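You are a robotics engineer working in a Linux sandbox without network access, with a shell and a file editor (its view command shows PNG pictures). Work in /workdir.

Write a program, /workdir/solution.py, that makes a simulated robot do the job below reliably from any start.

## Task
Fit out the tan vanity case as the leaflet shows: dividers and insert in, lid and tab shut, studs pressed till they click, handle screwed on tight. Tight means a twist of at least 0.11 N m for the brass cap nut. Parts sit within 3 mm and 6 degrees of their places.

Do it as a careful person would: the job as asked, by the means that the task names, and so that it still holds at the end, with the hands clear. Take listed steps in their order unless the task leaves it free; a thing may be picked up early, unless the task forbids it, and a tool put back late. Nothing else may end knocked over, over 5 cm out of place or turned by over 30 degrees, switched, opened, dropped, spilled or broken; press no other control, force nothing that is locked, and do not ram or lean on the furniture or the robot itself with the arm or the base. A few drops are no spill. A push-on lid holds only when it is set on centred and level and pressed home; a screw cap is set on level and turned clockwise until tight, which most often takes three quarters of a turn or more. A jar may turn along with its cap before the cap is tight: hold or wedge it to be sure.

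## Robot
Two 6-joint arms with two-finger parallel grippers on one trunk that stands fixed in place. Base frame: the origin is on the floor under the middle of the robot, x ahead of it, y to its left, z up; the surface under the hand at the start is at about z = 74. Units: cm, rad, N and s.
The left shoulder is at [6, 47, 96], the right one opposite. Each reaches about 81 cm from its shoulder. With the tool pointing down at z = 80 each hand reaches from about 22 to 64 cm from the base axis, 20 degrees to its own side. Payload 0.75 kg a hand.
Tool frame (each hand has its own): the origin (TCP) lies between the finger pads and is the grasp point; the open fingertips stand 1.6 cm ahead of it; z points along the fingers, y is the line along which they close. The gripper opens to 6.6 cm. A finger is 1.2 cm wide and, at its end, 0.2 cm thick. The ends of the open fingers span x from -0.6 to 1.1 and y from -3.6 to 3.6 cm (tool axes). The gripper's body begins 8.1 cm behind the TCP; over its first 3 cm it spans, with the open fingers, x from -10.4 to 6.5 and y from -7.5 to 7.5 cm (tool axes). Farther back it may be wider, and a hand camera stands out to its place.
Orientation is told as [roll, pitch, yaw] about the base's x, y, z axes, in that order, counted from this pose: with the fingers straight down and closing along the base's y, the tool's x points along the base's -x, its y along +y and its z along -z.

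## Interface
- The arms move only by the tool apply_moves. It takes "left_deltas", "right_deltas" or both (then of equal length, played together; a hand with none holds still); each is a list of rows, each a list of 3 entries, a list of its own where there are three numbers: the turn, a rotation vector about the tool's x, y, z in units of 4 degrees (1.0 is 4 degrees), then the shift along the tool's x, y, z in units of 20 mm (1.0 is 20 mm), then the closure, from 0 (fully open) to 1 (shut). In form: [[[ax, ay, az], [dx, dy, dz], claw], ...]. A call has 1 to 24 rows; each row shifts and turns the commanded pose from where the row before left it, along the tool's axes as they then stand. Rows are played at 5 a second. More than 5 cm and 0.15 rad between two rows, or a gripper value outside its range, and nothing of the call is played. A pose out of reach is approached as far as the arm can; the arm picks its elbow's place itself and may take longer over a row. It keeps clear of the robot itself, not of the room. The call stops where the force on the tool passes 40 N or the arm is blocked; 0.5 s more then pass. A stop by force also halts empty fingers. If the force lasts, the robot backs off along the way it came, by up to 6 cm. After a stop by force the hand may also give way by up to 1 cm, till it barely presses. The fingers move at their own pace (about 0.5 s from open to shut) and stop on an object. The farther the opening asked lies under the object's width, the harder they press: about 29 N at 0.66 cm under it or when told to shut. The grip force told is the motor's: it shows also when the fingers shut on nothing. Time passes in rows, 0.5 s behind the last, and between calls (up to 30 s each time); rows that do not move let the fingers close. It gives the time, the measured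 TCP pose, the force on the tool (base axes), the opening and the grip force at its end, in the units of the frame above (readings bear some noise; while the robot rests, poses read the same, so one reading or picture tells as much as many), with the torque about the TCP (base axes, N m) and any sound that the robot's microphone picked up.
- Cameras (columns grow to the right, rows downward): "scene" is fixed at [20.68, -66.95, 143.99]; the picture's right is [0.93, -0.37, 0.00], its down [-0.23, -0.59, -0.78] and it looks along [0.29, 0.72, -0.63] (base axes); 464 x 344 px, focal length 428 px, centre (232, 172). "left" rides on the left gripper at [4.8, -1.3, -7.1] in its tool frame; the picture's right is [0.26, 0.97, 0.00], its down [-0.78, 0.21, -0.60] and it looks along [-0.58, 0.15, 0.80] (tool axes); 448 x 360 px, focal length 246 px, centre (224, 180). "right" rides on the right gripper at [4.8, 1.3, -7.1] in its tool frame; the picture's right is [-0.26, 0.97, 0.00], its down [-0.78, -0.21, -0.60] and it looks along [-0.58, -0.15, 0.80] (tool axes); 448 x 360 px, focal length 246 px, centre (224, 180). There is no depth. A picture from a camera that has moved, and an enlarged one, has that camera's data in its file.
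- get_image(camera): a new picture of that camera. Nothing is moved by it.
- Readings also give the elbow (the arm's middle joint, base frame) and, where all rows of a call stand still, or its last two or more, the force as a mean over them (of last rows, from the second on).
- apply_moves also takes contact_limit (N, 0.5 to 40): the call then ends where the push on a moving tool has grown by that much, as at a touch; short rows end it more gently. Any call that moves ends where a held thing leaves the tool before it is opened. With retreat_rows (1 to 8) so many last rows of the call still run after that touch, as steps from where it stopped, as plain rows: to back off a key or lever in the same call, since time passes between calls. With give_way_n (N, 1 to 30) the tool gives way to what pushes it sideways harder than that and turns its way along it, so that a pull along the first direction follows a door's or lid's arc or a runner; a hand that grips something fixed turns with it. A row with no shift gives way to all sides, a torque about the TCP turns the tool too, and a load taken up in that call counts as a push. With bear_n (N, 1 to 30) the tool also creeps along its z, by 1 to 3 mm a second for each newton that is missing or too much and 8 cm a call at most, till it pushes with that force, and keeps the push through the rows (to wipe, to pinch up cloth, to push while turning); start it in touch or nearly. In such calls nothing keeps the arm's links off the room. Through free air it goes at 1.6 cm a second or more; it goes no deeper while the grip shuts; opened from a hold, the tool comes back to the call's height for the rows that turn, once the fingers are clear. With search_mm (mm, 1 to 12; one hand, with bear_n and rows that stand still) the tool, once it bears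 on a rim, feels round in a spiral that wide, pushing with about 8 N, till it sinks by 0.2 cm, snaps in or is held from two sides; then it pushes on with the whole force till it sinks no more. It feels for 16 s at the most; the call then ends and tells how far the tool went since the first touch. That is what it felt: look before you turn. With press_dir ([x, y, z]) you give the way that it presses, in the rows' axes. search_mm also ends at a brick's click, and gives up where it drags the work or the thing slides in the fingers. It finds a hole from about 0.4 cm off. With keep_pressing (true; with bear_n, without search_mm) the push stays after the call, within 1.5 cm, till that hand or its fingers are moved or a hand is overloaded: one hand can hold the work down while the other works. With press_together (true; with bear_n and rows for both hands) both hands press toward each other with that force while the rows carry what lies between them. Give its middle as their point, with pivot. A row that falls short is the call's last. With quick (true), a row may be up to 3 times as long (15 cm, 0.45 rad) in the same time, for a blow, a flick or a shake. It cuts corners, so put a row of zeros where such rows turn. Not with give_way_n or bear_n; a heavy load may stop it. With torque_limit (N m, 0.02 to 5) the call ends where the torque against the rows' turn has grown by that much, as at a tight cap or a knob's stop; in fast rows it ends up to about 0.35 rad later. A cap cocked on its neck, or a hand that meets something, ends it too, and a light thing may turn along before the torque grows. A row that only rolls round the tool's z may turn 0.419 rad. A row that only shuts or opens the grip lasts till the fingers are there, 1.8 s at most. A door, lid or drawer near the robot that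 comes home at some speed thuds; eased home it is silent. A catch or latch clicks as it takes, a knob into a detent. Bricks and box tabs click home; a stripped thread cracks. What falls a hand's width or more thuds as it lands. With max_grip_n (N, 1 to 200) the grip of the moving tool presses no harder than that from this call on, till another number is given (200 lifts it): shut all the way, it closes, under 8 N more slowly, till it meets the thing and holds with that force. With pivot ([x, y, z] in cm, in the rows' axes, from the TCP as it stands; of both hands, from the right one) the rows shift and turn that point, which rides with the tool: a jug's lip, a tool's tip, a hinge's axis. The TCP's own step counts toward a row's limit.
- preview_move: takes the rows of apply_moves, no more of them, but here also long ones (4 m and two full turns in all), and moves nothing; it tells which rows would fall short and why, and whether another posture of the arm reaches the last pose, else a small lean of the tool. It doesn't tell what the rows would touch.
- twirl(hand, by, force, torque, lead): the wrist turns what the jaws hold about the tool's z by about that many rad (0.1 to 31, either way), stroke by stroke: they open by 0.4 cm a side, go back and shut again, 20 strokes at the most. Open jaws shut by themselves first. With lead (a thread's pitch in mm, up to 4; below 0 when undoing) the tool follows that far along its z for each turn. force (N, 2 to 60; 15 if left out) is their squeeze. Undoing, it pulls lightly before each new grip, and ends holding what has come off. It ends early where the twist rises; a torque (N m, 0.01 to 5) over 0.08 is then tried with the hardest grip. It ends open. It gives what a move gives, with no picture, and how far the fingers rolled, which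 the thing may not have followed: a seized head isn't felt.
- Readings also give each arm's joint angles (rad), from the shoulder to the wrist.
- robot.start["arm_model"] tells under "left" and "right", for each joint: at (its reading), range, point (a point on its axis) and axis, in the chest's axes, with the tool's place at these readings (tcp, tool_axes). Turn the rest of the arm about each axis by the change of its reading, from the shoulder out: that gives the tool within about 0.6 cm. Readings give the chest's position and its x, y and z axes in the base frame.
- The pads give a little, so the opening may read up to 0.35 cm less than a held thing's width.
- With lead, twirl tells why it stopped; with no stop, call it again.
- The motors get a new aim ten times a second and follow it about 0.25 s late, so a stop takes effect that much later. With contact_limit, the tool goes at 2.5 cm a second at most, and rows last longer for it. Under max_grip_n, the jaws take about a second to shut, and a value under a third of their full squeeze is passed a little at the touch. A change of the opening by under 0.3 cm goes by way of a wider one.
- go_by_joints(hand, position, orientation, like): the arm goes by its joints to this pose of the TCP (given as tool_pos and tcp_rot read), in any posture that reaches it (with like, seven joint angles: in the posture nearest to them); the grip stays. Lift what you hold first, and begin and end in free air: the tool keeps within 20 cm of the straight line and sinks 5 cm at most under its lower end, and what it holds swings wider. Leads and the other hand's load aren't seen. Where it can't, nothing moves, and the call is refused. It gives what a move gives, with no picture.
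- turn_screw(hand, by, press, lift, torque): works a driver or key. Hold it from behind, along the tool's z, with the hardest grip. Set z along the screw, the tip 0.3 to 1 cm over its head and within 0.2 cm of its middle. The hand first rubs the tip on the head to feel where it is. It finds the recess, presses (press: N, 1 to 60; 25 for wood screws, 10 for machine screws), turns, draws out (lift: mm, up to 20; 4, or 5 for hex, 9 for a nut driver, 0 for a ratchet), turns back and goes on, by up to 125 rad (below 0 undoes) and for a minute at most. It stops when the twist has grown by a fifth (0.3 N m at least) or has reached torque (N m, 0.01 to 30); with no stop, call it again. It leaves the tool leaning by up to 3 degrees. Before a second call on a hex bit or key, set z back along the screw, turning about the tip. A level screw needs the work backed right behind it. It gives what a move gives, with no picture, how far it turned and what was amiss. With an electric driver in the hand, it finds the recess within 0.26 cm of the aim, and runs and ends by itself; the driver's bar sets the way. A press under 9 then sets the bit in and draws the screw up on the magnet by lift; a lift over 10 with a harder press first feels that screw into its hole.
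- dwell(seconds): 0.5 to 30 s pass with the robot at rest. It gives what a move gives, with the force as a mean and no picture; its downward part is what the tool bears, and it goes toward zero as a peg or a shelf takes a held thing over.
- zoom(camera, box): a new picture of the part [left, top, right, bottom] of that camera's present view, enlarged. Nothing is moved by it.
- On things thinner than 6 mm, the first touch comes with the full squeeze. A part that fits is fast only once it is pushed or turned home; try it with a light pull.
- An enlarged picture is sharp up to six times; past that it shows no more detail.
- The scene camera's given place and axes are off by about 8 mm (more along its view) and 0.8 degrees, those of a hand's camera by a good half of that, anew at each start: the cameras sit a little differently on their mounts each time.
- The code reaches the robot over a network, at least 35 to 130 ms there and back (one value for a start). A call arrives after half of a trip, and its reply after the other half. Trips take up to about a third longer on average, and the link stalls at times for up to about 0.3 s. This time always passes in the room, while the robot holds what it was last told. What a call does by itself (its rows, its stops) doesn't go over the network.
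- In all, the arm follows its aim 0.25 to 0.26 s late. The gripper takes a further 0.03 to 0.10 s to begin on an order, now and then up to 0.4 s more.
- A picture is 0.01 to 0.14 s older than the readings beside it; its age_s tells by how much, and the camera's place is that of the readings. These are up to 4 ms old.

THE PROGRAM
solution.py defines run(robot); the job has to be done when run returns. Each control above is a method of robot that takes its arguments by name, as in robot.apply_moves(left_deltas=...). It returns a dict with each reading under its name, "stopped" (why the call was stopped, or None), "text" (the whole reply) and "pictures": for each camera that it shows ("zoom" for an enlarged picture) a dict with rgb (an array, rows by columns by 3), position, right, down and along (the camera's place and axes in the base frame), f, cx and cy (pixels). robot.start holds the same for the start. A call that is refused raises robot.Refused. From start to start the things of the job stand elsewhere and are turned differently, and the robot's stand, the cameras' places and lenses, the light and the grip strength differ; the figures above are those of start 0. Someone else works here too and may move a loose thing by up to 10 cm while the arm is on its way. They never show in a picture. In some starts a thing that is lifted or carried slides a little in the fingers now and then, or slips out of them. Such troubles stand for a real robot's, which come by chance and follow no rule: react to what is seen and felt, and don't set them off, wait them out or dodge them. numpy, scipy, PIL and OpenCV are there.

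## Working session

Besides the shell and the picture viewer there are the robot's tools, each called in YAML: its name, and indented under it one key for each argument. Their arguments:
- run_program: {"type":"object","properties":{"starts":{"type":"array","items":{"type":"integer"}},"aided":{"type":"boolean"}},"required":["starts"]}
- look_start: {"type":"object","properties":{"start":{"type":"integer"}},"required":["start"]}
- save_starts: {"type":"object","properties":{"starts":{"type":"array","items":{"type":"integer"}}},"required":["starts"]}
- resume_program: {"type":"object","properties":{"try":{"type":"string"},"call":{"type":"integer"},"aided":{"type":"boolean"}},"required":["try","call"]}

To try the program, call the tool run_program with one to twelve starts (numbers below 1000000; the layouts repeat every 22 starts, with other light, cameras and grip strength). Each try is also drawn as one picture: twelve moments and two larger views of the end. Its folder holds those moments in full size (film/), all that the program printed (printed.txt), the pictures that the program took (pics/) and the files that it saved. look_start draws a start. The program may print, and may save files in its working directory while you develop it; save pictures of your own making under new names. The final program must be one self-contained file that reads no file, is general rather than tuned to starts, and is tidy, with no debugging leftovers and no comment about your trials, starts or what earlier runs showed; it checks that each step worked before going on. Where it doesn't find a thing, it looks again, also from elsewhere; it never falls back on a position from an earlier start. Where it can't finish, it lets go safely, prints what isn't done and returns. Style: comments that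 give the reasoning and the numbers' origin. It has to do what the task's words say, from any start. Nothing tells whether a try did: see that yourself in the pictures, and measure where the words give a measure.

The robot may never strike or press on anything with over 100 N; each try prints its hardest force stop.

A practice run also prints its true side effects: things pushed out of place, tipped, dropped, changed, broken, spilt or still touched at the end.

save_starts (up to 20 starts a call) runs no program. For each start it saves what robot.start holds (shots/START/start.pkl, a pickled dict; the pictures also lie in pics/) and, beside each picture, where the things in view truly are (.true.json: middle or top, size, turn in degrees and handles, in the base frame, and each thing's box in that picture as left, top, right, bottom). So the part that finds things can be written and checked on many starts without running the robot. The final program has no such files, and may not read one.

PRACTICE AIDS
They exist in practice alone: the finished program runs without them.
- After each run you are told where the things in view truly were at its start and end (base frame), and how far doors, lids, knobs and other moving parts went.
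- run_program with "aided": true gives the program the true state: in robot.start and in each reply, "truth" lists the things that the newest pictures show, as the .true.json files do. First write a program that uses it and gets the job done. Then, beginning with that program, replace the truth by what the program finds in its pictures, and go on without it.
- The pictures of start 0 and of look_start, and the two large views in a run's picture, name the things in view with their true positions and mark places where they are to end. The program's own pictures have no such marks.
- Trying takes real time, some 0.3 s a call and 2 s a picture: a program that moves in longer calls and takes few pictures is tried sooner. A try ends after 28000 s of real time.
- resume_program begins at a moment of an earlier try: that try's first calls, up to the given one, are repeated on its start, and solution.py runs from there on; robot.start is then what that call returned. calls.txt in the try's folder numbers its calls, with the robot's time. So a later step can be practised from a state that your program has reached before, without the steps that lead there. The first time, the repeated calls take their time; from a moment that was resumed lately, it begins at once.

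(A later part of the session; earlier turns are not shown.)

```bash
cd /workdir; cat src/65_sight*
```

```text
# ---------------------------------------------------------------- keeping track of things

# Where the left hand takes its first pictures: x, y, heading, pitch and roll. They cover its half of the
# table from all sides and work every joint, which the calibration needs. The right hand mirrors them.
TOUR = [(30, 30, -20, 0, 0), (28, 38, 20, 10, 0), (40, 45, -30, 15, 10), (48, 42, -100, 10, 0), (50, 32, -140, 15, 0),
        (50, 20, -90, 5, 20), (47, 15, -160, 0, 0), (40, 15, -120, 10, 0), (36, 22, -70, 20, -15), (22, 25, -30, 10, 0),
        (22, 10, 0, 10, -10), (30, 8, -50, 0, 0), (44, 14, -20, 10, -25), (40, 0, 80, 10, -20), (30, -2, 50, 0, -10),
        (25, 0, 20, 15, 0), (34, 18, 60, 15, 0), (30, 40, 0, 0, 0)]
ALOFT = TABLE + 28                    # fingertips this high clear the open lid's tab by 5 cm
LOW_ROOM = np.c_[ROOM[:, :2], [TABLE - 1, TABLE + 7]]
SEEN = 0.35                           # a thing that is there shows over half of its edges, a wrong guess a fifth
STILL = [0.3, 0.3, 0.08, 0.003, 0.003, 0.03]        # spread of a thing that stands on the table


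def tour_stops(arm):
    s = np.sign(arm.shoulder[1])
    x, y, heading, pitch, roll = np.transpose(TOUR)
    R = rz(s * heading * DEG) @ ry(pitch * DEG) @ rx(s * roll * DEG) @ DOWN
    stops = arm.solve(pose(R, np.c_[x, s * y, np.full(len(x), ALOFT)]))
    return stops[~np.isnan(stops[:, 0])]


def kind_of(thing):
    return next((divider for divider, stood in STOOD.items() if thing.shape is stood), thing.shape)


class Watcher:
    """Finds the things of the job and keeps track of them."""

    def __init__(self, robot):
        self.arms = self.left, self.right = Arm(robot, "left"), Arm(robot, "right")
        self.bench, self.case, self.spots = Bench(), None, None
        self.fitted = {}              # the parts that are in place, with their poses in the case
        self.placed = None            # a part and its seat, from when it is let go there till it is found to sit
        self.foreign = []             # brassy things that a close look showed not to be of the kit
        self.failed_grips = []        # fingertip poses at which the fingers did not get hold
        self.missed = {}              # for each kind of part, where one was last lost from sight

    def use(self, arm):
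        """Only one arm works at a time; the other waits where its tour ends."""
        idle = self.right if arm is self.left else self.left
        rest = tour_stops(idle)[-1]
        if abs(idle.q - rest).max() > 0.15:
            idle.follow(self.bench.route(idle, rest))
        return arm

    def tour(self):
        """Pictures of the whole table, from above all that stands on it."""
        views = []
        for arm in self.arms:
            rise = max(ALOFT - arm.tip()[2, 3], 0) / arm.reach(arm.q)
            arm.follow(np.array([arm.q + rise * LIFT, tour_stops(arm)[-1]]))
        for arm in self.arms[::-1]:
            arm.opening = arm.opening if arm.load else WIDEST
            for q in tour_stops(arm):
                arm.follow(q[None])
                views.append(snap(arm))
        return views

    def survey(self):
        views = self.tour()
        for arm in self.arms:
            arm.white = table_colour([view for view in views if view.arm is arm])
        self.spots = calibrate(self.arms, views)
        self.take_stock(views)

    def take_stock(self, views):
        things = self.bench.things = []
        for shape in (OPEN, INSERT, HANDLE, STOOD[LONG], STOOD[SHORT]):
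            things += filter(None, [find([shape], views, things, ROOM if shape is OPEN else LOW_ROOM, (0,))])
        if not things or things[0].shape is not OPEN:
            raise Setback("the case was not found")
        self.case = things[0]
        self.level(views)
        self.bench.chart(views, self.spots)
        self.count_brass(views, LOW_ROOM)
        self.level(views)
        self.bench.chart(views, self.spots)

    def level(self, views):
        """Pictures alone can't tell the height and tilt of the whole scene. What stands upright on the
        table, on the stand's 6 mm base or on the 1 cm board does; the arms' footings are set by that."""
        sure = [thing for thing in self.bench.things if thing.quality > 0.5 and tilt_of(thing.T) < 0.1] + [self.case]
        feet = np.array([moved(thing.T, [thing.shape.corners.min(0) * UP])[0] for thing in sure]) - TABLE * UP
        middle, plane = feet.mean(0) * [1, 1, 0] + TABLE * UP, np.zeros(3)
        A = np.c_[np.ones(len(feet)), feet[:, 1] - middle[1], middle[0] - feet[:, 0]]
        brass = np.array([thing.shape in BRASSES for thing in sure])
        miss, weight = feet[:, 2], 1.0 * ~brass
        for _ in range(5):
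            plane += np.linalg.solve(A.T @ (A * weight[:, None]) + np.diag([0.01, 30, 30]), A.T @ (weight * miss))
            miss = feet[:, 2] - A @ plane
            miss -= brass & (miss > 0.5)
            weight = 1 / (1 + (miss / 0.1) ** 2) ** 2
        note("level", plane * [1, 1e3, 1e3], miss)
        fix = shift(*middle) @ twist(-np.r_[0, 0, plane, 0]) @ shift(*-middle)
        self.spots = moved(fix, self.spots)
        for arm in self.arms:
            arm.base = fix @ arm.base
        for view in views:
            view.camera = fix @ view.camera
        for thing in self.bench.things:
            thing.T = fix @ thing.T
        self.put_case(self.case.T)

    def loose(self, *kinds):
        return [thing for thing in self.bench.others(*self.fitted, *self.foreign) if kind_of(thing) in kinds]

    def may_lie_at(self, spot):
        """A loose part rests on something. What is brassy on the case, other than on top of its shut lid, is
        one of the case's own fittings."""
        x, y, z = moved(inv(self.case.T), [spot])[0]
        if abs(x) < 9 and abs(y) < 5.5 or z > 3 and self.case.distance(spot[None]) < 2:
            return LID_TOP < z < LID_TOP + 5 and self.case.shape is not OPEN
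        return min([z - 1] + [thing.distance(spot[None])[0] for thing in self.bench.things]) < 1.8

    def count_brass(self, views, box):
        """List anew the loose brass parts within a box."""
        old = [part for part in self.loose(*BRASSES)
               if inside(part.middle, box) and best_views(views, part.middle, self.bench.others(part))]
        things, tried = self.bench.others(*old), []
        self.bench.things = things
        for _ in range(2):            # of two parts that touch, the second shows once the first is known
            for spot in [*filter(self.may_lie_at, brass_spots(views, things, box))][:16] + [p.middle for p in old]:
                if all(norm(spot - other) > 1.2 for other in tried) and all(t.distance(spot[None]) > 0.2 for t in things):
                    tried.append(spot)
                    rivals = [part for part in old if norm(part.middle - spot) < 1.2 and part not in things]
                    part = identify(spot, best_views(views, spot, things), things, rivals)
                    part.troubles = max([0] + [rival.troubles for rival in rivals])
                    # Within tall clutter it may be a picture on a leaflet, so it must fit better.
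                    least = 0.3 if self.bench.height(spot[None]) < 6 else 0.55
                    if part.quality > least and all(thing.distance(part.middle[None]) > 0.2 for thing in things):
                        things.append(part)

    def put_case(self, T):
        """Note where the case is. It stands level, and takes along what is fitted."""
        self.case.T = pose(rz(yaw_of(T)), [*T[:2, 3], np.clip(T[2, 3], TABLE - 0.2, TABLE + 0.2)])
        for part, seat in self.fitted.items():
            part.T = self.case.T @ seat

    def case_shows(self, views, spread=STILL, reach=0.6):
        """Correct the case's pose by some views, unless it is not where it was."""
        before = self.case.T
        quality = fit(self.case, views, self.bench.things, spread, reach)
        note("case", round(quality, 2), gap_between(before, self.case.T) * [10, 10, 10, 57, 57, 57], self.case)
        self.put_case(self.case.T if quality > SEEN else before)
        return quality > SEEN

    def glimpse(self, thing, count=2, width=None):
        """Views of a thing, or none if no arm gets any. The left arm, which does the fitting, takes them unless the
        thing is beyond its easy reach."""
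        spans = [norm((thing.middle - arm.shoulder)[:2]) for arm in self.arms]
        for arm in [self.left] if self.left.load else self.arms[::1 if spans[0] < max(62, spans[1]) else -1]:
            try:
                return self.bench.inspect(self.use(arm), thing, count, width)
            except Setback as setback:
                print("looking: %s" % setback)
        return []

    def look_round(self, place):
        """Views and a box in which to search for something that is gone from a place."""
        place = np.r_[place[:2], TABLE + 2]
        return self.glimpse(Thing(INSERT, shift(*place)), 4, 60), np.c_[around(place, 22)[:, :2], ROOM[:, 2]]

    def find_case(self):
        """Measure where the case is. If it is gone, search nearby and then all over."""
        looks = [lambda: self.look_round(self.case.middle)] + [lambda: (self.tour(), ROOM)] * (not self.left.load)
        while not self.case_shows(self.bench.inspect(self.use(self.left), self.case)):
            if not looks:
                raise Setback("the case was not found again")
            views, box = looks.pop(0)()
            found = find([self.case.shape], views, self.bench.others(self.case, *self.fitted), box, (0,))
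            if found:
                # Once shut it looks much the same from behind, but a shove doesn't turn it right round.
                behind = self.case.shape is not OPEN and found.T[:2, 0] @ self.case.T[:2, 0] < 0
                self.put_case(found.T @ pose(rz(np.pi * behind)))

    def confirm(self, part):
        """Look closely at a loose part. Returns it as it is now, or None if no such part is there."""
        kind, place, others = kind_of(part), part.middle, self.bench.others(part)
        part.troubles += 1            # counts against it if it has to be looked at again
        views, trusted = self.glimpse(part), part.quality > 0.45
        lean = 0.03 if tilt_of(part.T) < 0.1 else 0.15
        part.quality = fit(part, views, others, [0.3, 0.3, 0.2, lean, lean, 0.05], 0.6)
        note("confirm", round(part.quality, 2), part)
        if kind in (STUD, NUT) or kind is COLLAR and (part.quality < 0.55 or lean > 0.1):
            self.count_brass(views, around(place, 3.0))
            there = sorted((other for other in self.loose(*BRASSES) if norm(other.middle - place) < 3),
                           key=lambda other: norm(other.middle - place))
            note("there", [round(other.quality, 2) for other in there], *there)
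            self.foreign += [other for other in there if other.quality < SEEN + 0.02]
            part = next((other for other in there if other.shape is kind and other not in self.foreign), None)
        elif part.quality < SEEN:
            self.bench.things, part = others, None
        if part is None and trusted:
            self.missed[kind] = place
        return part

    def search(self, kind, views, box):
        box = np.minimum(box, [999, 999, TABLE + 15])
        if kind in BRASSES:
            return self.count_brass(views, box)
        things = self.bench.things = self.bench.others(*self.loose(kind))
        # Against the case's cream lining, only the insert's roll stands out.
        looks = [[INSERT], [ROLL]] if kind is INSERT else [[kind, STOOD[kind]] if kind in STOOD else [kind]]
        found = list(filter(None, [find(shapes, views, things, box) for shapes in looks]))
        if found:
            things.append(max(found, key=lambda part: part.quality))
            things[-1].shape = INSERT if kind is INSERT else things[-1].shape

    def seek_missed(self):
        """Look round for whatever has been lost from sight, so that nothing is set down on it."""
        for kind in list(self.missed):
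            self.search(kind, *self.look_round(self.missed.pop(kind)))

    def locate(self, kind):
        """A loose part of a kind, freshly measured."""
        def merit(part):
            # One that strayed onto the case is in the way. One that has given trouble waits, as does one that
            # seems to lie on its side: other brass things pass for that most easily.
            astray = part.middle[2] > TABLE + 4 and self.case.distance(part.middle[None])[0] < 2.5
            return (min(part.quality, 0.55) - 0.002 * norm(part.middle - self.left.shoulder) + 0.5 * astray
                    - 0.1 * part.troubles - 0.15 * (0.3 < tilt_of(part.T) < 2.8))

        toured = False
        for _ in range(12):
            self.seek_missed()
            if self.loose(kind):
                part = self.confirm(max(self.loose(kind), key=merit))
                if part:
                    return part
            elif toured:
                break
            else:
                self.search(kind, self.tour(), ROOM)
                toured = True
        self.foreign = []             # one of them may have been misjudged
        raise Setback("no loose %s was found" % NAMES[kind])
```

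```bash
cd /workdir; cat src/70_hands* src/75_case*
```

```text
# ---------------------------------------------------------------- taking hold and setting down

def pinches(places, headings, tilts, depth):
    """Fingertip poses in a part's frame that pinch it at places, with their tilts (degrees) about the line
    along which the fingers close. The tips go depth beyond the place; less when tilted, as a corner dips."""
    rows = list(itertools.product(places, headings, tilts))
    poses = [pose(rz(heading * DEG) @ ry(tilt * DEG) @ DOWN, place)
             @ shift(z=depth - 0.25 * abs(np.sin(tilt * DEG)) * (not 50 < abs(tilt) < 110))
             for place, heading, tilt in rows]
    return np.array(poses)


def askew(G, place, angles):
    """Grips turned about the x axis through a place, by each of the angles (degrees)."""
    return np.vstack([pose(rx(angle * DEG), place) @ shift(*np.negative(place)) @ G for angle in angles])


ALL_ROUND = range(0, 360, 30)
SLANTS = (0, -10, 10, -20, 20, -30, 30, -40, 40)
ANY_SLANT = SLANTS + tuple(s * tilt for s in (-1, 1) for tilt in (45, 55, 65, 90, 115, 130, 140, 150, 170))
# For each part: its width between the fingers and the ways to pinch it. Dividers are held a little off
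# their middle: the long one has its notch there, and the short one then shows its end to the camera.
GRIPS = {
    LONG: (0.4, pinches([(x, 0, 3.3) for x in (-1.2, 1.2)], (0, 180), SLANTS, 0.5)),
    SHORT: (0.4, np.vstack([pinches([(-s, 0, 3.3)], [90 - 90 * s], SLANTS, 0.5) for s in (-1, 1)])),
    INSERT: (1.32, pinches([(0, y, 1.9) for y in (0, -1.3, 1.3)], (90, 270), SLANTS, 0.6)),
    # The handle's strap can also be pinched from the side, where it is far off, hemmed in or fallen over.
    HANDLE: (1.52, np.vstack([pinches([(0, 0, 2.65)], (0, 180), SLANTS, 0.55),
                              askew(pinches([(0, 0, 2.7)], (0, 180), (0, -20, 20), 0.75), (0, 0, 2.7),
                                    np.outer((20, 35, 45, 55, 90), (1, -1)).ravel())])),
    STUD: (1.38, pinches([(0, 0, 1.1)], ALL_ROUND, ANY_SLANT, 0.25)),
    COLLAR: (2.8, pinches([(0, 0, 0.42)], ALL_ROUND, SLANTS + (-48, 48), 0.25)),
    # A nut that is to be spun must sit on the last joint's axis, which misses the fingertips' middle.
    NUT: (1.76, np.vstack([pinches([(0, 0, 0.7)], ALL_ROUND, [0], 0.35) @ shift(0.28),
                           pinches([(0, 0, 0.7)], ALL_ROUND, ANY_SLANT[1:], 0.45)])),
}
# Trials for a held part: how far it has sunk and swung, the spreads of both, and a handicap.
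HOLD_TRIALS = [(0, 0, 0.08, 0.02, 0), (0, 0, 0.4, 0.03, 0.04), (0, 0, 0.4, 0.2, 0.08), (0.7, 0, 0.4, 0.1, 0.07),
               (0.2, -0.6, 0.3, 0.2, 0.12), (0.2, 0.6, 0.3, 0.2, 0.12)]
# The leans at which a tipped part may be let go, and their costs. The others right themselves from a good
# lean; a stud on its pin does not. Beyond 114 degrees a stud rolls onto its head.
LEANS = {STUD: {0: 0, 90: 9, 105: 10, 165: 45}, NUT: {0: 0, 12: 0.5, 22: 1.5, 90: 9}, COLLAR: {0: 0, 20: 1},
         HANDLE: {0: 0, 35: 1, -35: 1}}
HOVER = 3.5                           # how far the fingertips stand back before they close in, and after


def likenesses(kind):
    """The turns that leave a part as it is."""
    return pose(rz(np.array(ALL_ROUND if kind in BRASSES else [0, 180]) * DEG))


def resting(kind, lean):
    """The pose of a part that touches the ground under it, tipped by so many degrees."""
    R = (rx if kind is HANDLE else ry)(lean * DEG)
    return pose(R, -(kind.corners @ R[2]).min() * UP)


def from_above(T, kind):
    """Whether the fingers point well down. Except on the handle's strap, both tips must be at about the same height."""
    return (T[..., 2, 2] < -0.52) & ((abs(T[..., 2, 1]) < 0.3) | (kind is HANDLE))


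def turned_to(T, way):
    """The pose of a round part, turned about its axis till its y points as nearly as can be a given way."""
    x, y, _ = way @ T[:3, :3]
    return T @ pose(rz(np.arctan2(-x, y)))


class Handler(Watcher):
    """Picks parts up, carries them and sets them down."""

    def visit(self, arm, T, opening, things, rise):
        """The effort of having the fingertips at each pose T, of coming in along the fingers and of rising."""
        cost = self.bench.effort(arm, T, opening, things)
        for aside in (T @ shift(z=-HOVER), shift(z=rise) @ T):
            able = np.isfinite(cost)
            cost[able] += self.bench.effort(arm, aside[able], opening, things) / 2 if able.any() else 0
        return cost

    def grips(self, arm, part, things):
        """The ways to take hold of a part as it lies, the best first: costs, poses in its frame, and openings."""
        kind = kind_of(part)
        # A collar is the same either way up. So is a divider but for its notch, and it can't fall right over.
        if kind in (COLLAR, LONG, SHORT) and part.T[2, 2] < -0.3 * (kind is not COLLAR):
            part.T = part.T @ pose(rx(np.pi), 2 * kind.middle)
        if kind in BRASSES and 0.2 < tilt_of(part.T) < 2.9:
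            part.T = turned_to(part.T, np.cross(UP, part.T[:3, 2]))
        width, G = GRIPS[kind]
        if kind in (STUD, NUT) and abs(part.T[2, 2]) < 0.4:           # on its side, it can also be pinched askew
            G = askew(G, kind.pieces[0].middle, (0, 25, -25, 48, -48))
        G = G[from_above(part.T @ G, kind)]
        rise = 3.0 if kind in STOOD else 2.0
        wide, narrow = [self.visit(arm, part.T @ G, width + room, things, rise) for room in (1.8, 0.7)]
        cost = np.minimum(wide, narrow + 0.7) + (tilt_of(part.T @ G @ pose(DOWN)) / 0.6) ** 2 + 6 * abs(G[:, 2, 1])
        for T in self.failed_grips:
            cost += 8 * (norm(gap_between(T, part.T @ G) * [1, 1, 1, 3, 3, 3]) < 2) if len(G) else 0
        best = np.argsort(cost)[:np.isfinite(cost).sum()]
        return cost[best], G[best], width + np.where(wide < narrow + 0.7, 1.8, 0.7)[best]

    def plan(self, arm, part, targets, extra=0.0, things=None, most_tilt=np.pi):
        """The easiest way for an arm to bring a part to one of the target poses, each with an extra
        cost: its cost, the grip, the opening and the target."""
        cost, G, openings = self.grips(arm, part, self.bench.others(part))
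        # A round part may arrive spun any way. Counted from the side that the hand comes from, many grips are alike.
        spins = pose(rz(-np.arctan2(G[:, 1, 2], G[:, 0, 2] + 1e-6) * (part.shape in BRASSES)))
        keep = np.unique((spins @ G).round(3) + 0.0, return_index=True, axis=0)[1]
        keep = keep[tilt_of(G[keep] @ pose(DOWN)) < most_tilt]
        if not len(keep) or not len(targets):
            return np.inf, None, None, None
        T = targets @ (spins @ G)[keep, None]
        rough = cost[keep, None] + np.where(from_above(T, part.shape), (tilt_of(T @ pose(DOWN)) / 0.4) ** 2, np.inf) + extra
        pairs = np.unravel_index(np.argsort(rough + strain(arm.solve(T)), axis=None)[:400], rough.shape)
        total = rough[pairs] + self.visit(arm, T[pairs], GRIPS[kind_of(part)][0] + 0.8,
                                          self.bench.others(part) + (things or []), 2.5)
        grip, target = keep[pairs[0][total.argmin()]], pairs[1][total.argmin()]
        return total.min(), G[grip], openings[grip], targets[target] @ spins[grip]

    def pick(self, arm, part, G, opening, width):
        """Take hold of a part. The last picture shows whether it is still where it was."""
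        self.use(arm).opening = min(opening + 2.5, WIDEST)
        self.bench.go(arm, part.T @ G @ shift(z=-HOVER))
        before, view = part.T, snap(arm, (part.T @ G)[:3, 3], 5 * part.shape.radius + 2)
        quality = fit(part, [view], self.bench.things, [0.15, 0.15, 0.05, 0.01, 0.01, 0.01], 0.4)
        note("hover", round(quality, 2), gap_between(before, part.T) * [10, 10, 10, 57, 57, 57], part)
        if quality < max(0.25, part.quality / 2) or norm((part.T - before)[:3, 3]) > 0.45:
            if part is not self.case:
                self.missed[kind_of(part)] = part.middle
            raise Setback("the %s is not where it was" % NAMES[kind_of(part)])
        arm.grip(opening)
        arm.glide(part.T @ G @ shift(z=-0.5), 0.8)
        arm.settle(part.T @ G, 0.07, 5)
        gap = arm.grip(0)
        note("grip", gap)
        skew = abs(G[2, 1])           # the pads give by up to 0.35 cm, and a part pinched askew may turn
        if not max(width - 0.4 - 1.1 * skew, 0.12) < gap < width + 0.2 + 0.6 * skew:
            self.failed_grips.append(part.T @ G)
            raise Setback("the fingers shut to %.2f cm, not on the %s" % (gap, NAMES[kind_of(part)]))
        if part.shape in STOOD.values():
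            self.bench.things.append(Thing(SEAT, part.T))
        # The closing fingers centre the part and square it to their faces.
        x, _, z, _, pitch, _ = gap_between(np.eye(4), inv(arm.tip()) @ part.T @ G)
        arm.load, arm.hold, part.shape = part, pose(ry(pitch), [x, 0, z]) @ inv(G), kind_of(part)

    def lift(self, arm, part, G, opening):
        self.pick(arm, part, G, opening, GRIPS[kind_of(part)][0])
        arm.glide(shift(z=3.0 if part.shape in STOOD else 2.0) @ arm.tip())

    def check_hold(self, arm, view):
        """Measure how the part sits in the fingers. It can slide along their faces and turn between them.
        The farther a trial strays from what was believed, the better it must fit the picture."""
        part, tip = arm.load, view.camera @ inv(arm.mount) @ arm.fingers
        start = turned_to(tip @ arm.hold, tip[:3, 1]) if part.shape in BRASSES else tip @ arm.hold
        across, results = abs(tip[:3, 1] @ start[:3, :3]) > 0.7, [(0.2, start)]
        for sunk, swung, slide, swing, handicap in HOLD_TRIALS:
            part.T = tip @ pose(ry(swung), sunk * UP) @ inv(tip) @ start
            spread = np.r_[np.where(across, 0.04, slide), np.where(across, swing, 0.012)]
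            if part.shape is INSERT:  # its roll looks the same all along, so the picture can't tell a shift that way
                spread[1] = 0.03
            quality = fit(part, [view], self.bench.things, spread, 0.25 + slide)
            if part.shape in BRASSES:                   # a dome fits well at any lean that hides the rest of the part
                quality -= min(0.6 * tilt_of(inv(start) @ part.T), 0.12)
            results.append((quality - handicap, part.T))
        _, part.T = max(results, key=lambda result: result[0])
        note("hold", np.array([r[0] for r in results[1:]]), gap_between(inv(tip) @ start, inv(tip) @ part.T)[[0, 2, 4]] * [10, 10, 57], part)
        arm.hold = inv(tip) @ part.T

    def let_go(self, arm):
        """Open a little and draw back along the fingers. A finger that lies under the part must drop well clear."""
        if arm.load:
            arm.load.T, arm.load = arm.tip() @ arm.hold, None
        arm.press(0, 2)               # so that a push that is left doesn't make the hand jump
        arm.grip(min(arm.gap + 1.0 + 3 * abs(arm.tip()[2, 1]), WIDEST))
        arm.glide(arm.tip() @ shift(z=-HOVER), 0.7)

    def free_places(self, part, things):
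        """Poses in which a part can be left on the bare table for the left hand, and their costs."""
        places = np.mgrid[20:60:2.0, -14:52:2.0, TABLE:TABLE + 1].reshape(3, -1).T
        kind = kind_of(part)
        T = pose(rz(np.arange(0, 1 if kind in BRASSES else 180, 30) * DEG), places[:, None]).reshape(-1, 4, 4)
        cost = 2 * strain(self.left.solve(pose(DOWN, T[:, :3, 3] + UP))) + 0.03 * norm(T[:, :3, 3] - part.middle)
        skin = moved(T, kind.skin)
        room = np.min([self.bench.bareness(skin)] + [thing.distance(skin + up * UP, 6.0) + up / 6 for up in (0, 12)
                                                     for thing in self.bench.others(part) + things], (0, 2))
        cost += np.where(room > 1, 0.15 * (6 - np.minimum(room, 6)) ** 2, np.inf)
        return T, cost

    def relay(self, part, things=()):
        """Move a loose part to where the left hand can take it well, clear also of the further things. The hand
        can lean by 45 degrees either way, so a part on its side is stood up, and one on its head is laid down.
        Where there is no room for that, it is only moved."""
        kind, things = kind_of(part), list(things)
        places, costs = self.free_places(part, things)
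        leans = LEANS[kind] if kind in LEANS and tilt_of(part.T) > 0.3 else {0: 0}
        # Besides the best places some poorer ones are tried, for a hand that must come in aslant.
        plans, ranks = [], np.unique(np.geomspace(1, len(places) / 5, 40).astype(int)) - 1
        for arm in self.arms:
            reach = np.maximum(norm((places[:, :3, 3] - arm.shoulder)[:, :2]) - 53, 0)
            best = np.argsort(costs + (reach / 5) ** 2)[ranks]
            targets, extras = [], []
            for lean, price in leans.items():
                T = (places[best, None] @ likenesses(kind)).reshape(-1, 4, 4)
                targets.append(T @ resting(kind, lean))
                extras.append(np.repeat(costs[best], len(T) // len(best)) + price)
                if lean > 45:         # there must be room for the slanting grip that comes next
                    rest, G = resting(kind, 90 * round(lean / 90)), GRIPS[kind][1]
                    G = G[from_above(rest @ G, kind) & (abs(tilt_of(rest) - tilt_of(G @ pose(DOWN)) - 45 * DEG) < 0.1)]
                    extras[-1] += self.visit(self.left, T[:, None] @ rest @ G[:4], 3.0,
                                             self.bench.others(part) + things, 2.0).min(1)
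            plans.append((arm, *self.plan(arm, part, np.vstack(targets), np.concatenate(extras), things)))
        arm, cost, G, opening, target = min(plans, key=lambda plan: plan[1])
        if np.isinf(cost):
            raise Setback("neither hand can take the %s" % NAMES[kind])
        note("relay", arm.name, cost, target[:3, 3], tilt_of(target) / DEG, tilt_of(G @ pose(DOWN)) / DEG)
        self.lift(arm, part, G, opening)
        self.set_down(arm, target)
        part.troubles = 0

    def set_down(self, arm, target):
        self.bench.go(arm, shift(z=2.5) @ target @ inv(arm.hold))
        self.check_hold(arm, snap(arm, arm.tip()[:3, 3], 5 * arm.load.shape.radius))
        if arm.load.shape in BRASSES:
            target = turned_to(target, (arm.tip() @ arm.hold)[:3, 1])
        T = target @ inv(arm.hold)
        arm.glide(shift(z=0.5) @ T)
        arm.dip(T, 0.1)
        self.let_go(arm)

    def put_aside(self, arm):
        """Stand what a hand holds on the bare table."""
        places, costs = self.free_places(arm.load, [])
        best = np.argsort(costs)[:30]
        T = places[best, None] @ likenesses(arm.load.shape)
        cost = self.visit(arm, T @ inv(arm.hold), arm.gap + 1, self.bench.others(arm.load), 2.5) + costs[best, None]
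        self.set_down(arm, T.reshape(-1, 4, 4)[cost.argmin()])

    def fetch(self, kind, seats, most_tilt=np.pi):
        """Get a part into the left hand, held so that it can be brought to one of the poses in the case."""
        for patience in (5, 9, 16, 30):                 # an awkward grip is put up with if relaying didn't help
< truncated lines 241-288 >
... None]
TASKS = ([np.hstack([ways[:, :1] @ shift(z=-HOVER), ways]) for ways in (lid_arcs()[:, ::4], TAB_SWEEPS[:, ::5])]
         + [pose(rx(5 * DEG), [(0, 0, 5), (0, 0, 14)]) @ PLUMB[::2], pose(p=[(0, 0, 4), (0, 0, 14)]) @ PLUMB[3:]]
         + [pose(p=[(*at, 13)]) @ PLUMB[::2] for at in HOLES + POSTS + POSTS])


class CaseHandler(Handler):
    """Moves the case within reach and shuts it."""

    def awkwardness(self, T, margin=0.8):
        """How hard the job would be with the case at each of the poses T. It may end up a margin farther away
        than meant, and turned by 4 degrees for each cm of that."""
        cost, far = np.zeros(len(T)), pose(p=margin * unit((T[:, :3, 3] - self.left.shoulder) * [1, 1, 0])) @ T
        for task, swing in itertools.product(TASKS[::-1], pose(rz(margin * np.array([-4, 4]) * DEG))):
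            able = cost < 30
            if able.any():
                cost[able] += strain(self.left.solve(far[able, None, None] @ swing @ task)).max(2).min(1) / 4
        # The hand's body needs room round the case, and more in front of the tab.
        halo = moved(T, [*ring(1, 20, sides=12) * [15, 12, 1], (0, -14, 10), (0, -18, 16)])
        return cost + ((3 - self.bench.distance(halo, [])) ** 2).sum(1) / 4

    def hemming(self, T):
        """How much the clutter round the case would add to that."""
        cost = 0
        for task in TASKS:
            hands = T[:, None, None] @ task
            free, hemmed = strain(self.left.solve(hands)), self.bench.effort(self.left, hands, 3.0, [])
            cost += np.subtract(*[np.minimum(costs.max(2).min(1), 60) for costs in (hemmed, free)]) / 2
        return cost

    def barring(self, part, T):
        """How much harder a loose part would be to take with the case at each of the poses T."""
        arms = [self.left] if kind_of(part) in STOOD else self.arms
        choices = [(cost + 1.5 * (arm is self.right), moved(part.T @ G, hand_skin(opening))) for arm in arms
                   for cost, G, opening in zip(*self.grips(arm, part, self.bench.others(part, self.case)))]
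        if not choices:
            return 0.0
        costs, hands = map(np.array, zip(*choices))
        bulk = OPEN_BULK if kind_of(part) in (LONG, SHORT, INSERT) else BULK
        free = [Thing(bulk, place).distance(hands, 1.5).min(1) > 1.2 for place in T]
        return np.where(free, costs - costs.min(), 15).min(1)

    def case_move(self, worth):
        """The best place for the case, the grip, its width, the way and the parts that lie in it. None if that would
        make the job easier by less than worth."""
        arm, case, bench = self.left, self.case, self.bench
        x, y, heading = np.mgrid[26:58:2.0, 2:44:2.0, 0:360:12].reshape(3, -1)
        T = pose(rz(heading * DEG), np.c_[x, y, np.full(len(x), case.T[2, 3])])
        T = T[abs(norm(T[:, :2, 3] - arm.shoulder[:2]) - 42) < 11]
        T = np.vstack([[case.T], T[bench.bareness(moved(T, BODY.skin)).min(1) > 1]])
        cost, crowding = self.awkwardness(T) + 0.03 * norm((T - case.T)[:, :3, 3]), {}
        price = {part: 2.5 + 3.5 * (part.shape is INSERT) + 8 * part.troubles
                 for part in self.loose(HANDLE, INSERT, *BRASSES)}
        for thing in bench.others(case, *self.fitted):
            room = np.r_[4, thing.distance(moved(T[1:], CASE_SKIN), 4.0).min(1)]
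            crowding[thing] = room < (1.8 if thing.shape in BRASSES else 1.2)
            cost += np.where(crowding[thing], price.get(thing, np.inf), 0.15 * (4 - room) ** 2)
        places = np.r_[0, 1 + np.argsort(cost[1:])[:500]]
        cost = cost[places] + self.hemming(T[places])
        cost += sum(self.barring(part, T[places]) * ~crowding[part][places] for part in self.loose(*GRIPS)) / 2
        widths = np.concatenate([np.full(len(G), width) for width, G in CASE_GRIPS])
        G = np.vstack([G for _, G in CASE_GRIPS])
        # The case would swing about the line between the fingers, the more the farther its mass is beside it.
        swing = np.cross(BALANCE - G[:, :3, 3], G[:, :3, 1])[:, 2]
        own = (swing / 2.5) ** 2 + 2 * (widths > 1) + (tilt_of(G @ pose(DOWN)) / 0.6) ** 2
        own += self.visit(arm, case.T @ G, 3.2, bench.things, 0) + np.maximum(self.burden(case.T, G) - MOST_BURDEN, 0) / 3
        G, widths, own = G[np.isfinite(own)], widths[np.isfinite(own)], own[np.isfinite(own)]
        if not len(G):
            return None
        total = cost[:, None] + own / 2 + strain(arm.solve(T[places, None] @ G))
        total[~(self.burden(shift(z=CARRY) @ T[places, None], G) < MOST_BURDEN)] = np.inf
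        lowest, best = cost[0] - worth, None
        for k, g in zip(*np.unravel_index(np.argsort(total, axis=None)[:250], total.shape)):
            if total[k, g] + 0.5 >= lowest:
                break
            way, crossed = self.case_way(T[places[k]], G[g])
            blockers = [part for part in price if crowding[part][places[k]]]
            crossed = [part for part in crossed if part not in blockers]
            if way is not None and total[k, g] + sum(map(price.get, crossed)) < lowest:
                lowest = total[k, g] + sum(map(price.get, crossed))
                best = T[places[k]], G[g], widths[g], way, blockers + crossed
        note("case move", cost[0], lowest, best and Thing(OPEN, best[0]), best and best[1][:3, 3], *(best[4] if best else []))
        return best

    def burden(self, T, G):
        """A measure of the load on the shoulder with the case at the poses T, held at G."""
        lever = norm((moved(T, [BALANCE])[..., 0, :] - self.left.shoulder)[..., :2])
        return self.left.reach(np.nan_to_num(self.left.solve(T @ G), nan=0.8)) + 0.4 * lever

    def case_way(self, goal, G):
        """Poses that take the case to a goal, or None, and the loose parts that lie in that way. The case is
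        drawn nearer till the arm can lift it, and then carried level, just over the small parts."""
        arm, movable = self.left, self.loose(HANDLE, INSERT, *BRASSES)
        inward, share = unit((arm.shoulder - self.case.middle) * [1, 1, 0]), np.linspace(0, 1, 25)
        # It hangs askew by up to 10 degrees, away from the grip.
        sagging = CASE_SKIN - 0.18 * np.outer((CASE_SKIN - G[:3, 3]) @ unit((BALANCE - G[:3, 3]) * [1, 1, 0]), UP)
        best = None, []
        for veer in (0, 0.6, -0.6):
            drag = pose(p=np.outer(np.arange(16), rz(veer) @ inward)) @ self.case.T
            drag = drag[:1 + (self.burden(shift(z=CARRY) @ drag, G) > MOST_BURDEN).sum()]
            ends = shift(z=CARRY) @ np.array([drag[-1], goal])
            q, step = arm.solve(ends @ G), (ends[1] - ends[0])[:3, 3]
            if np.isnan(q).any() or veer and len(drag) == 1:
                continue
            # It turns the way round that the last joint allows.
            spin = yaw_of(inv(ends[0]) @ ends[1])
            spin += 2 * np.pi * np.round((np.diff(q[:, 5] - q[:, 0])[0] - spin) / (2 * np.pi))
            for bow, rise, late in itertools.product((0, 4, -4), (0, 3), (1, 2.5, 0.5)):
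                bend = np.outer(np.sqrt(np.sin(np.pi * share)), bow * unit(np.cross(UP, step)) + rise * UP)
                T = pose(rz(spin * share ** late) @ ends[0, :3, :3], ends[0, :3, 3] + np.outer(share, step) + bend)
                if self.burden(T, G).max() > MOST_BURDEN + 1.5 or not abs(np.diff(arm.solve(T @ G), axis=0)).max() < 1:
                    continue
                skin = np.vstack([moved(shift(z=0.7) @ drag[1:], CASE_SKIN), moved(T[2:], sagging)])
                if self.bench.distance(skin, self.bench.others(self.case, *self.fitted, *movable)).min() > 0.4:
                    crossed = [part for part in movable if part.distance(skin, 0.5).min() < 0.3]
                    if best[0] is None or len(crossed) < len(best[1]):
                        best = (drag, T), crossed
                    if not crossed:
                        return best
        return best

    def bring_case(self, worth):
        """Stand the case where the left hand can do all that follows with its fingers pointing down."""
        for _ in range(6):            # first clear its way, part by part
            self.seek_missed()
            move = self.case_move(worth)
            if move is None:
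                return
            goal, G, width, (drag, carry), blockers = move
            if not blockers:
                return self.carry_case(G, width, drag, carry)
            part = self.confirm(blockers[0])
            if part:
                self.relay(part, [Thing(OPEN, T) for T in (drag[-1], *between(drag[-1], goal, 8))])
        raise Setback("the case's way is not clear")

    def carry_case(self, G, width, drag, carry):
        """Take the case at the grip G and lead it through the poses of its way."""
        arm, planned = self.left, self.case.T
        self.find_case()
        if norm((self.case.T - planned)[:3, 3]) > 0.7:
            raise Setback("the case has moved")
        goal, (drag, carry) = shift(z=-CARRY) @ carry[-1], [arm.solve(T @ G) for T in (drag, carry)]
        self.pick(arm, self.case, G, width + 2.2, width)
        try:
            arm.play(arm.aims_along(np.vstack([drag[1:], carry[0]]), 0.6, fine=True))
            arm.glide(arm.tip(carry[0]))                # makes up for the sag under the load
            arm.play(arm.aims_along(carry, 0.9, fine=True))
            if not self.lower_case():                   # a small part must have been overlooked there
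                self.missed[STUD] = goal[:3, 3]
                arm.play(arm.aims_along(carry[::-1], 0.9, fine=True))
        finally:
            self.lower_case()
            self.let_go(arm)
            self.put_case(self.case.T)
        self.find_case()
        if self.awkwardness(self.case.T[None], 0.2)[0] > self.awkwardness(goal[None])[0] + 4:
            raise Setback("the case did not get to its place")

    def lower_case(self):
        """Set the held case down, and tell whether it got as far as the table."""
        arm = self.left
        T = arm.tip() @ arm.hold
        T = pose(rz(yaw_of(T)), [*T[:2, 3], self.case.T[2, 3]]) @ inv(arm.hold)
        for _ in range(3):            # as the table takes the load over, the arm springs up again
            if arm.tip()[2, 3] > T[2, 3] + 0.2:
                arm.glide(shift(z=-0.1) @ T, 0.4)
                note("down", arm.tip()[:3, 3] - T[:3, 3], arm.reply["left_force"])
        return arm.tip()[2, 3] < T[2, 3] + 0.4

    def easiest(self, ways, opening, things):
        """Of ways in the case's frame, the one that the left hand follows most easily, in the base frame."""
        T = self.case.T @ ways
        cost = self.bench.effort(self.left, T, opening, things).max(1) + 0.1 * np.arange(len(T)) / len(T)
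        cost += strain(self.left.solve(T[:, 0] @ shift(z=-HOVER)))
        cost[abs(np.diff(self.left.solve(T), axis=1)).max((1, 2), initial=0) > 1] = np.inf
        if np.isinf(cost.min()):
            raise Setback("the left hand can't get at the case")
        note("way", cost.argmin(), cost.min())
        return T[cost.argmin()]

    def read_case(self):
        """Look at the case and tell the angles at which its lid and tab stand."""
        before, base = self.case.shape, hinged(HINGE, LID_OPEN * (self.case.shape is OPEN))
        self.bench.things.append(Thing(OPEN_BULK, self.case.T))       # the hand keeps clear of a lid that may be up
        try:
            views = self.bench.inspect(self.use(self.left), Thing(TAB, self.case.T @ base @ hinged(TAB_HINGE, 1)), 2, 30)
        finally:
            self.bench.things.pop()
        if before is not OPEN:
            trials = [Thing(shape, self.case.T) for shape in (OPEN, TABLESS)]
            scores = [fit(trial, views, self.bench.others(self.case), [0.6, 0.6, *STILL[2:5], 0.08], 1.2) for trial in trials]
            note("read case", np.array(scores), trials[1])
            if max(scores) < SEEN:
                self.find_case()
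                raise Setback("the case has moved")
            self.put_case(trials[np.argmax(scores)].T)

        def swung(shape, base, hinge, angles):
            trials = [Thing(shape, base @ hinged(hinge, angle * DEG)) for angle in angles]
            scores = [fit(trial, views, known, [0.1, 0.15, 0.15, 0.3 / shape.radius, 0.01, 0.01], 0.5) for trial in trials]
            note("swung", np.array(scores))
            known.append(trials[np.argmax(scores)])
            return -turn_vector((inv(base) @ known[-1].T)[:3, :3])[0]

        known = [Thing(BODY, self.case.T)]
        lid = swung(BARE_LID, self.case.T, HINGE, (0, 102, 96, 90, 84, 78, 72, 66))
        tab = swung(TAB, self.case.T @ hinged(HINGE, lid), TAB_HINGE, range(0, 101, 14))
        note("angles", lid / DEG, tab / DEG)
        self.case.shape = OPEN if lid > 0.5 else AJAR if tab > 0.1 else SHUT
        return lid, tab

    def shut_lid(self, again):
        arm = self.use(self.left)
        if self.case.shape is OPEN:
            self.find_case()
            if again:
                self.bring_case(12)
        angles = self.read_case()
        if self.case.shape is not OPEN:
            return
        arc = self.easiest(lid_arcs(*angles), 4.6, self.bench.others(self.case, *self.fitted))
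        arm.opening = 4.8
        self.bench.go(arm, arc[0] @ shift(z=-HOVER))
        arm.glide(arc[0], 0.8)
        arm.settle(arc[0], 0.12, 4)
        try:
            # A light grip lets the tab turn between the fingers.
            if not 2.4 < arm.grip(0, max_grip_n=5) < 3.2:
                raise Setback("the fingers missed the tab")
            self.case.shape = AJAR
            arm.play(arm.aims_along(arm.solve(arc), 0.6, fine=True))
            note("lid", arm.gap, arm.tip()[:3, 3] - arc[-1, :3, 3])
            arm.glide(shift(z=-1.0) @ arc[-1], 0.3)
        finally:
            arm.grip(4.6, max_grip_n=200)
        arm.glide(arm.tip() @ shift(z=-HOVER), 0.8)
        self.read_case()
        if self.case.shape is OPEN:
            raise Setback("the lid is still open")

    def shut_tab(self, again):
        arm = self.use(self.left)
        if again:
            self.find_case()
        sweep = self.easiest(TAB_SWEEPS, 0, self.bench.others(self.case, *self.fitted) + [Thing(TABLESS, self.case.T)])
        arm.opening, arm.heard = 0, ""
        self.bench.go(arm, sweep[0])
        arm.play(arm.aims_along(arm.solve(sweep[:-1]), 0.5, fine=True))
        arm.settle(sweep[-2], 0.15, 3)
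        for T in between(sweep[-2], sweep[-1], 0.25)[1:]:
            if "click" not in arm.heard:
                arm.nudge(T)
                note("tab", moved(inv(self.case.T), [arm.tip()[:3, 3]]))
        clicked = "click" in arm.heard
        arm.glide(sweep[-3] @ shift(z=-HOVER), 0.8)
        self.case.shape = SHUT
        self.read_case()
        if not (clicked or again and self.case.shape is SHUT):
            raise Setback("the tab did not click")
        self.case.shape = SHUT
```

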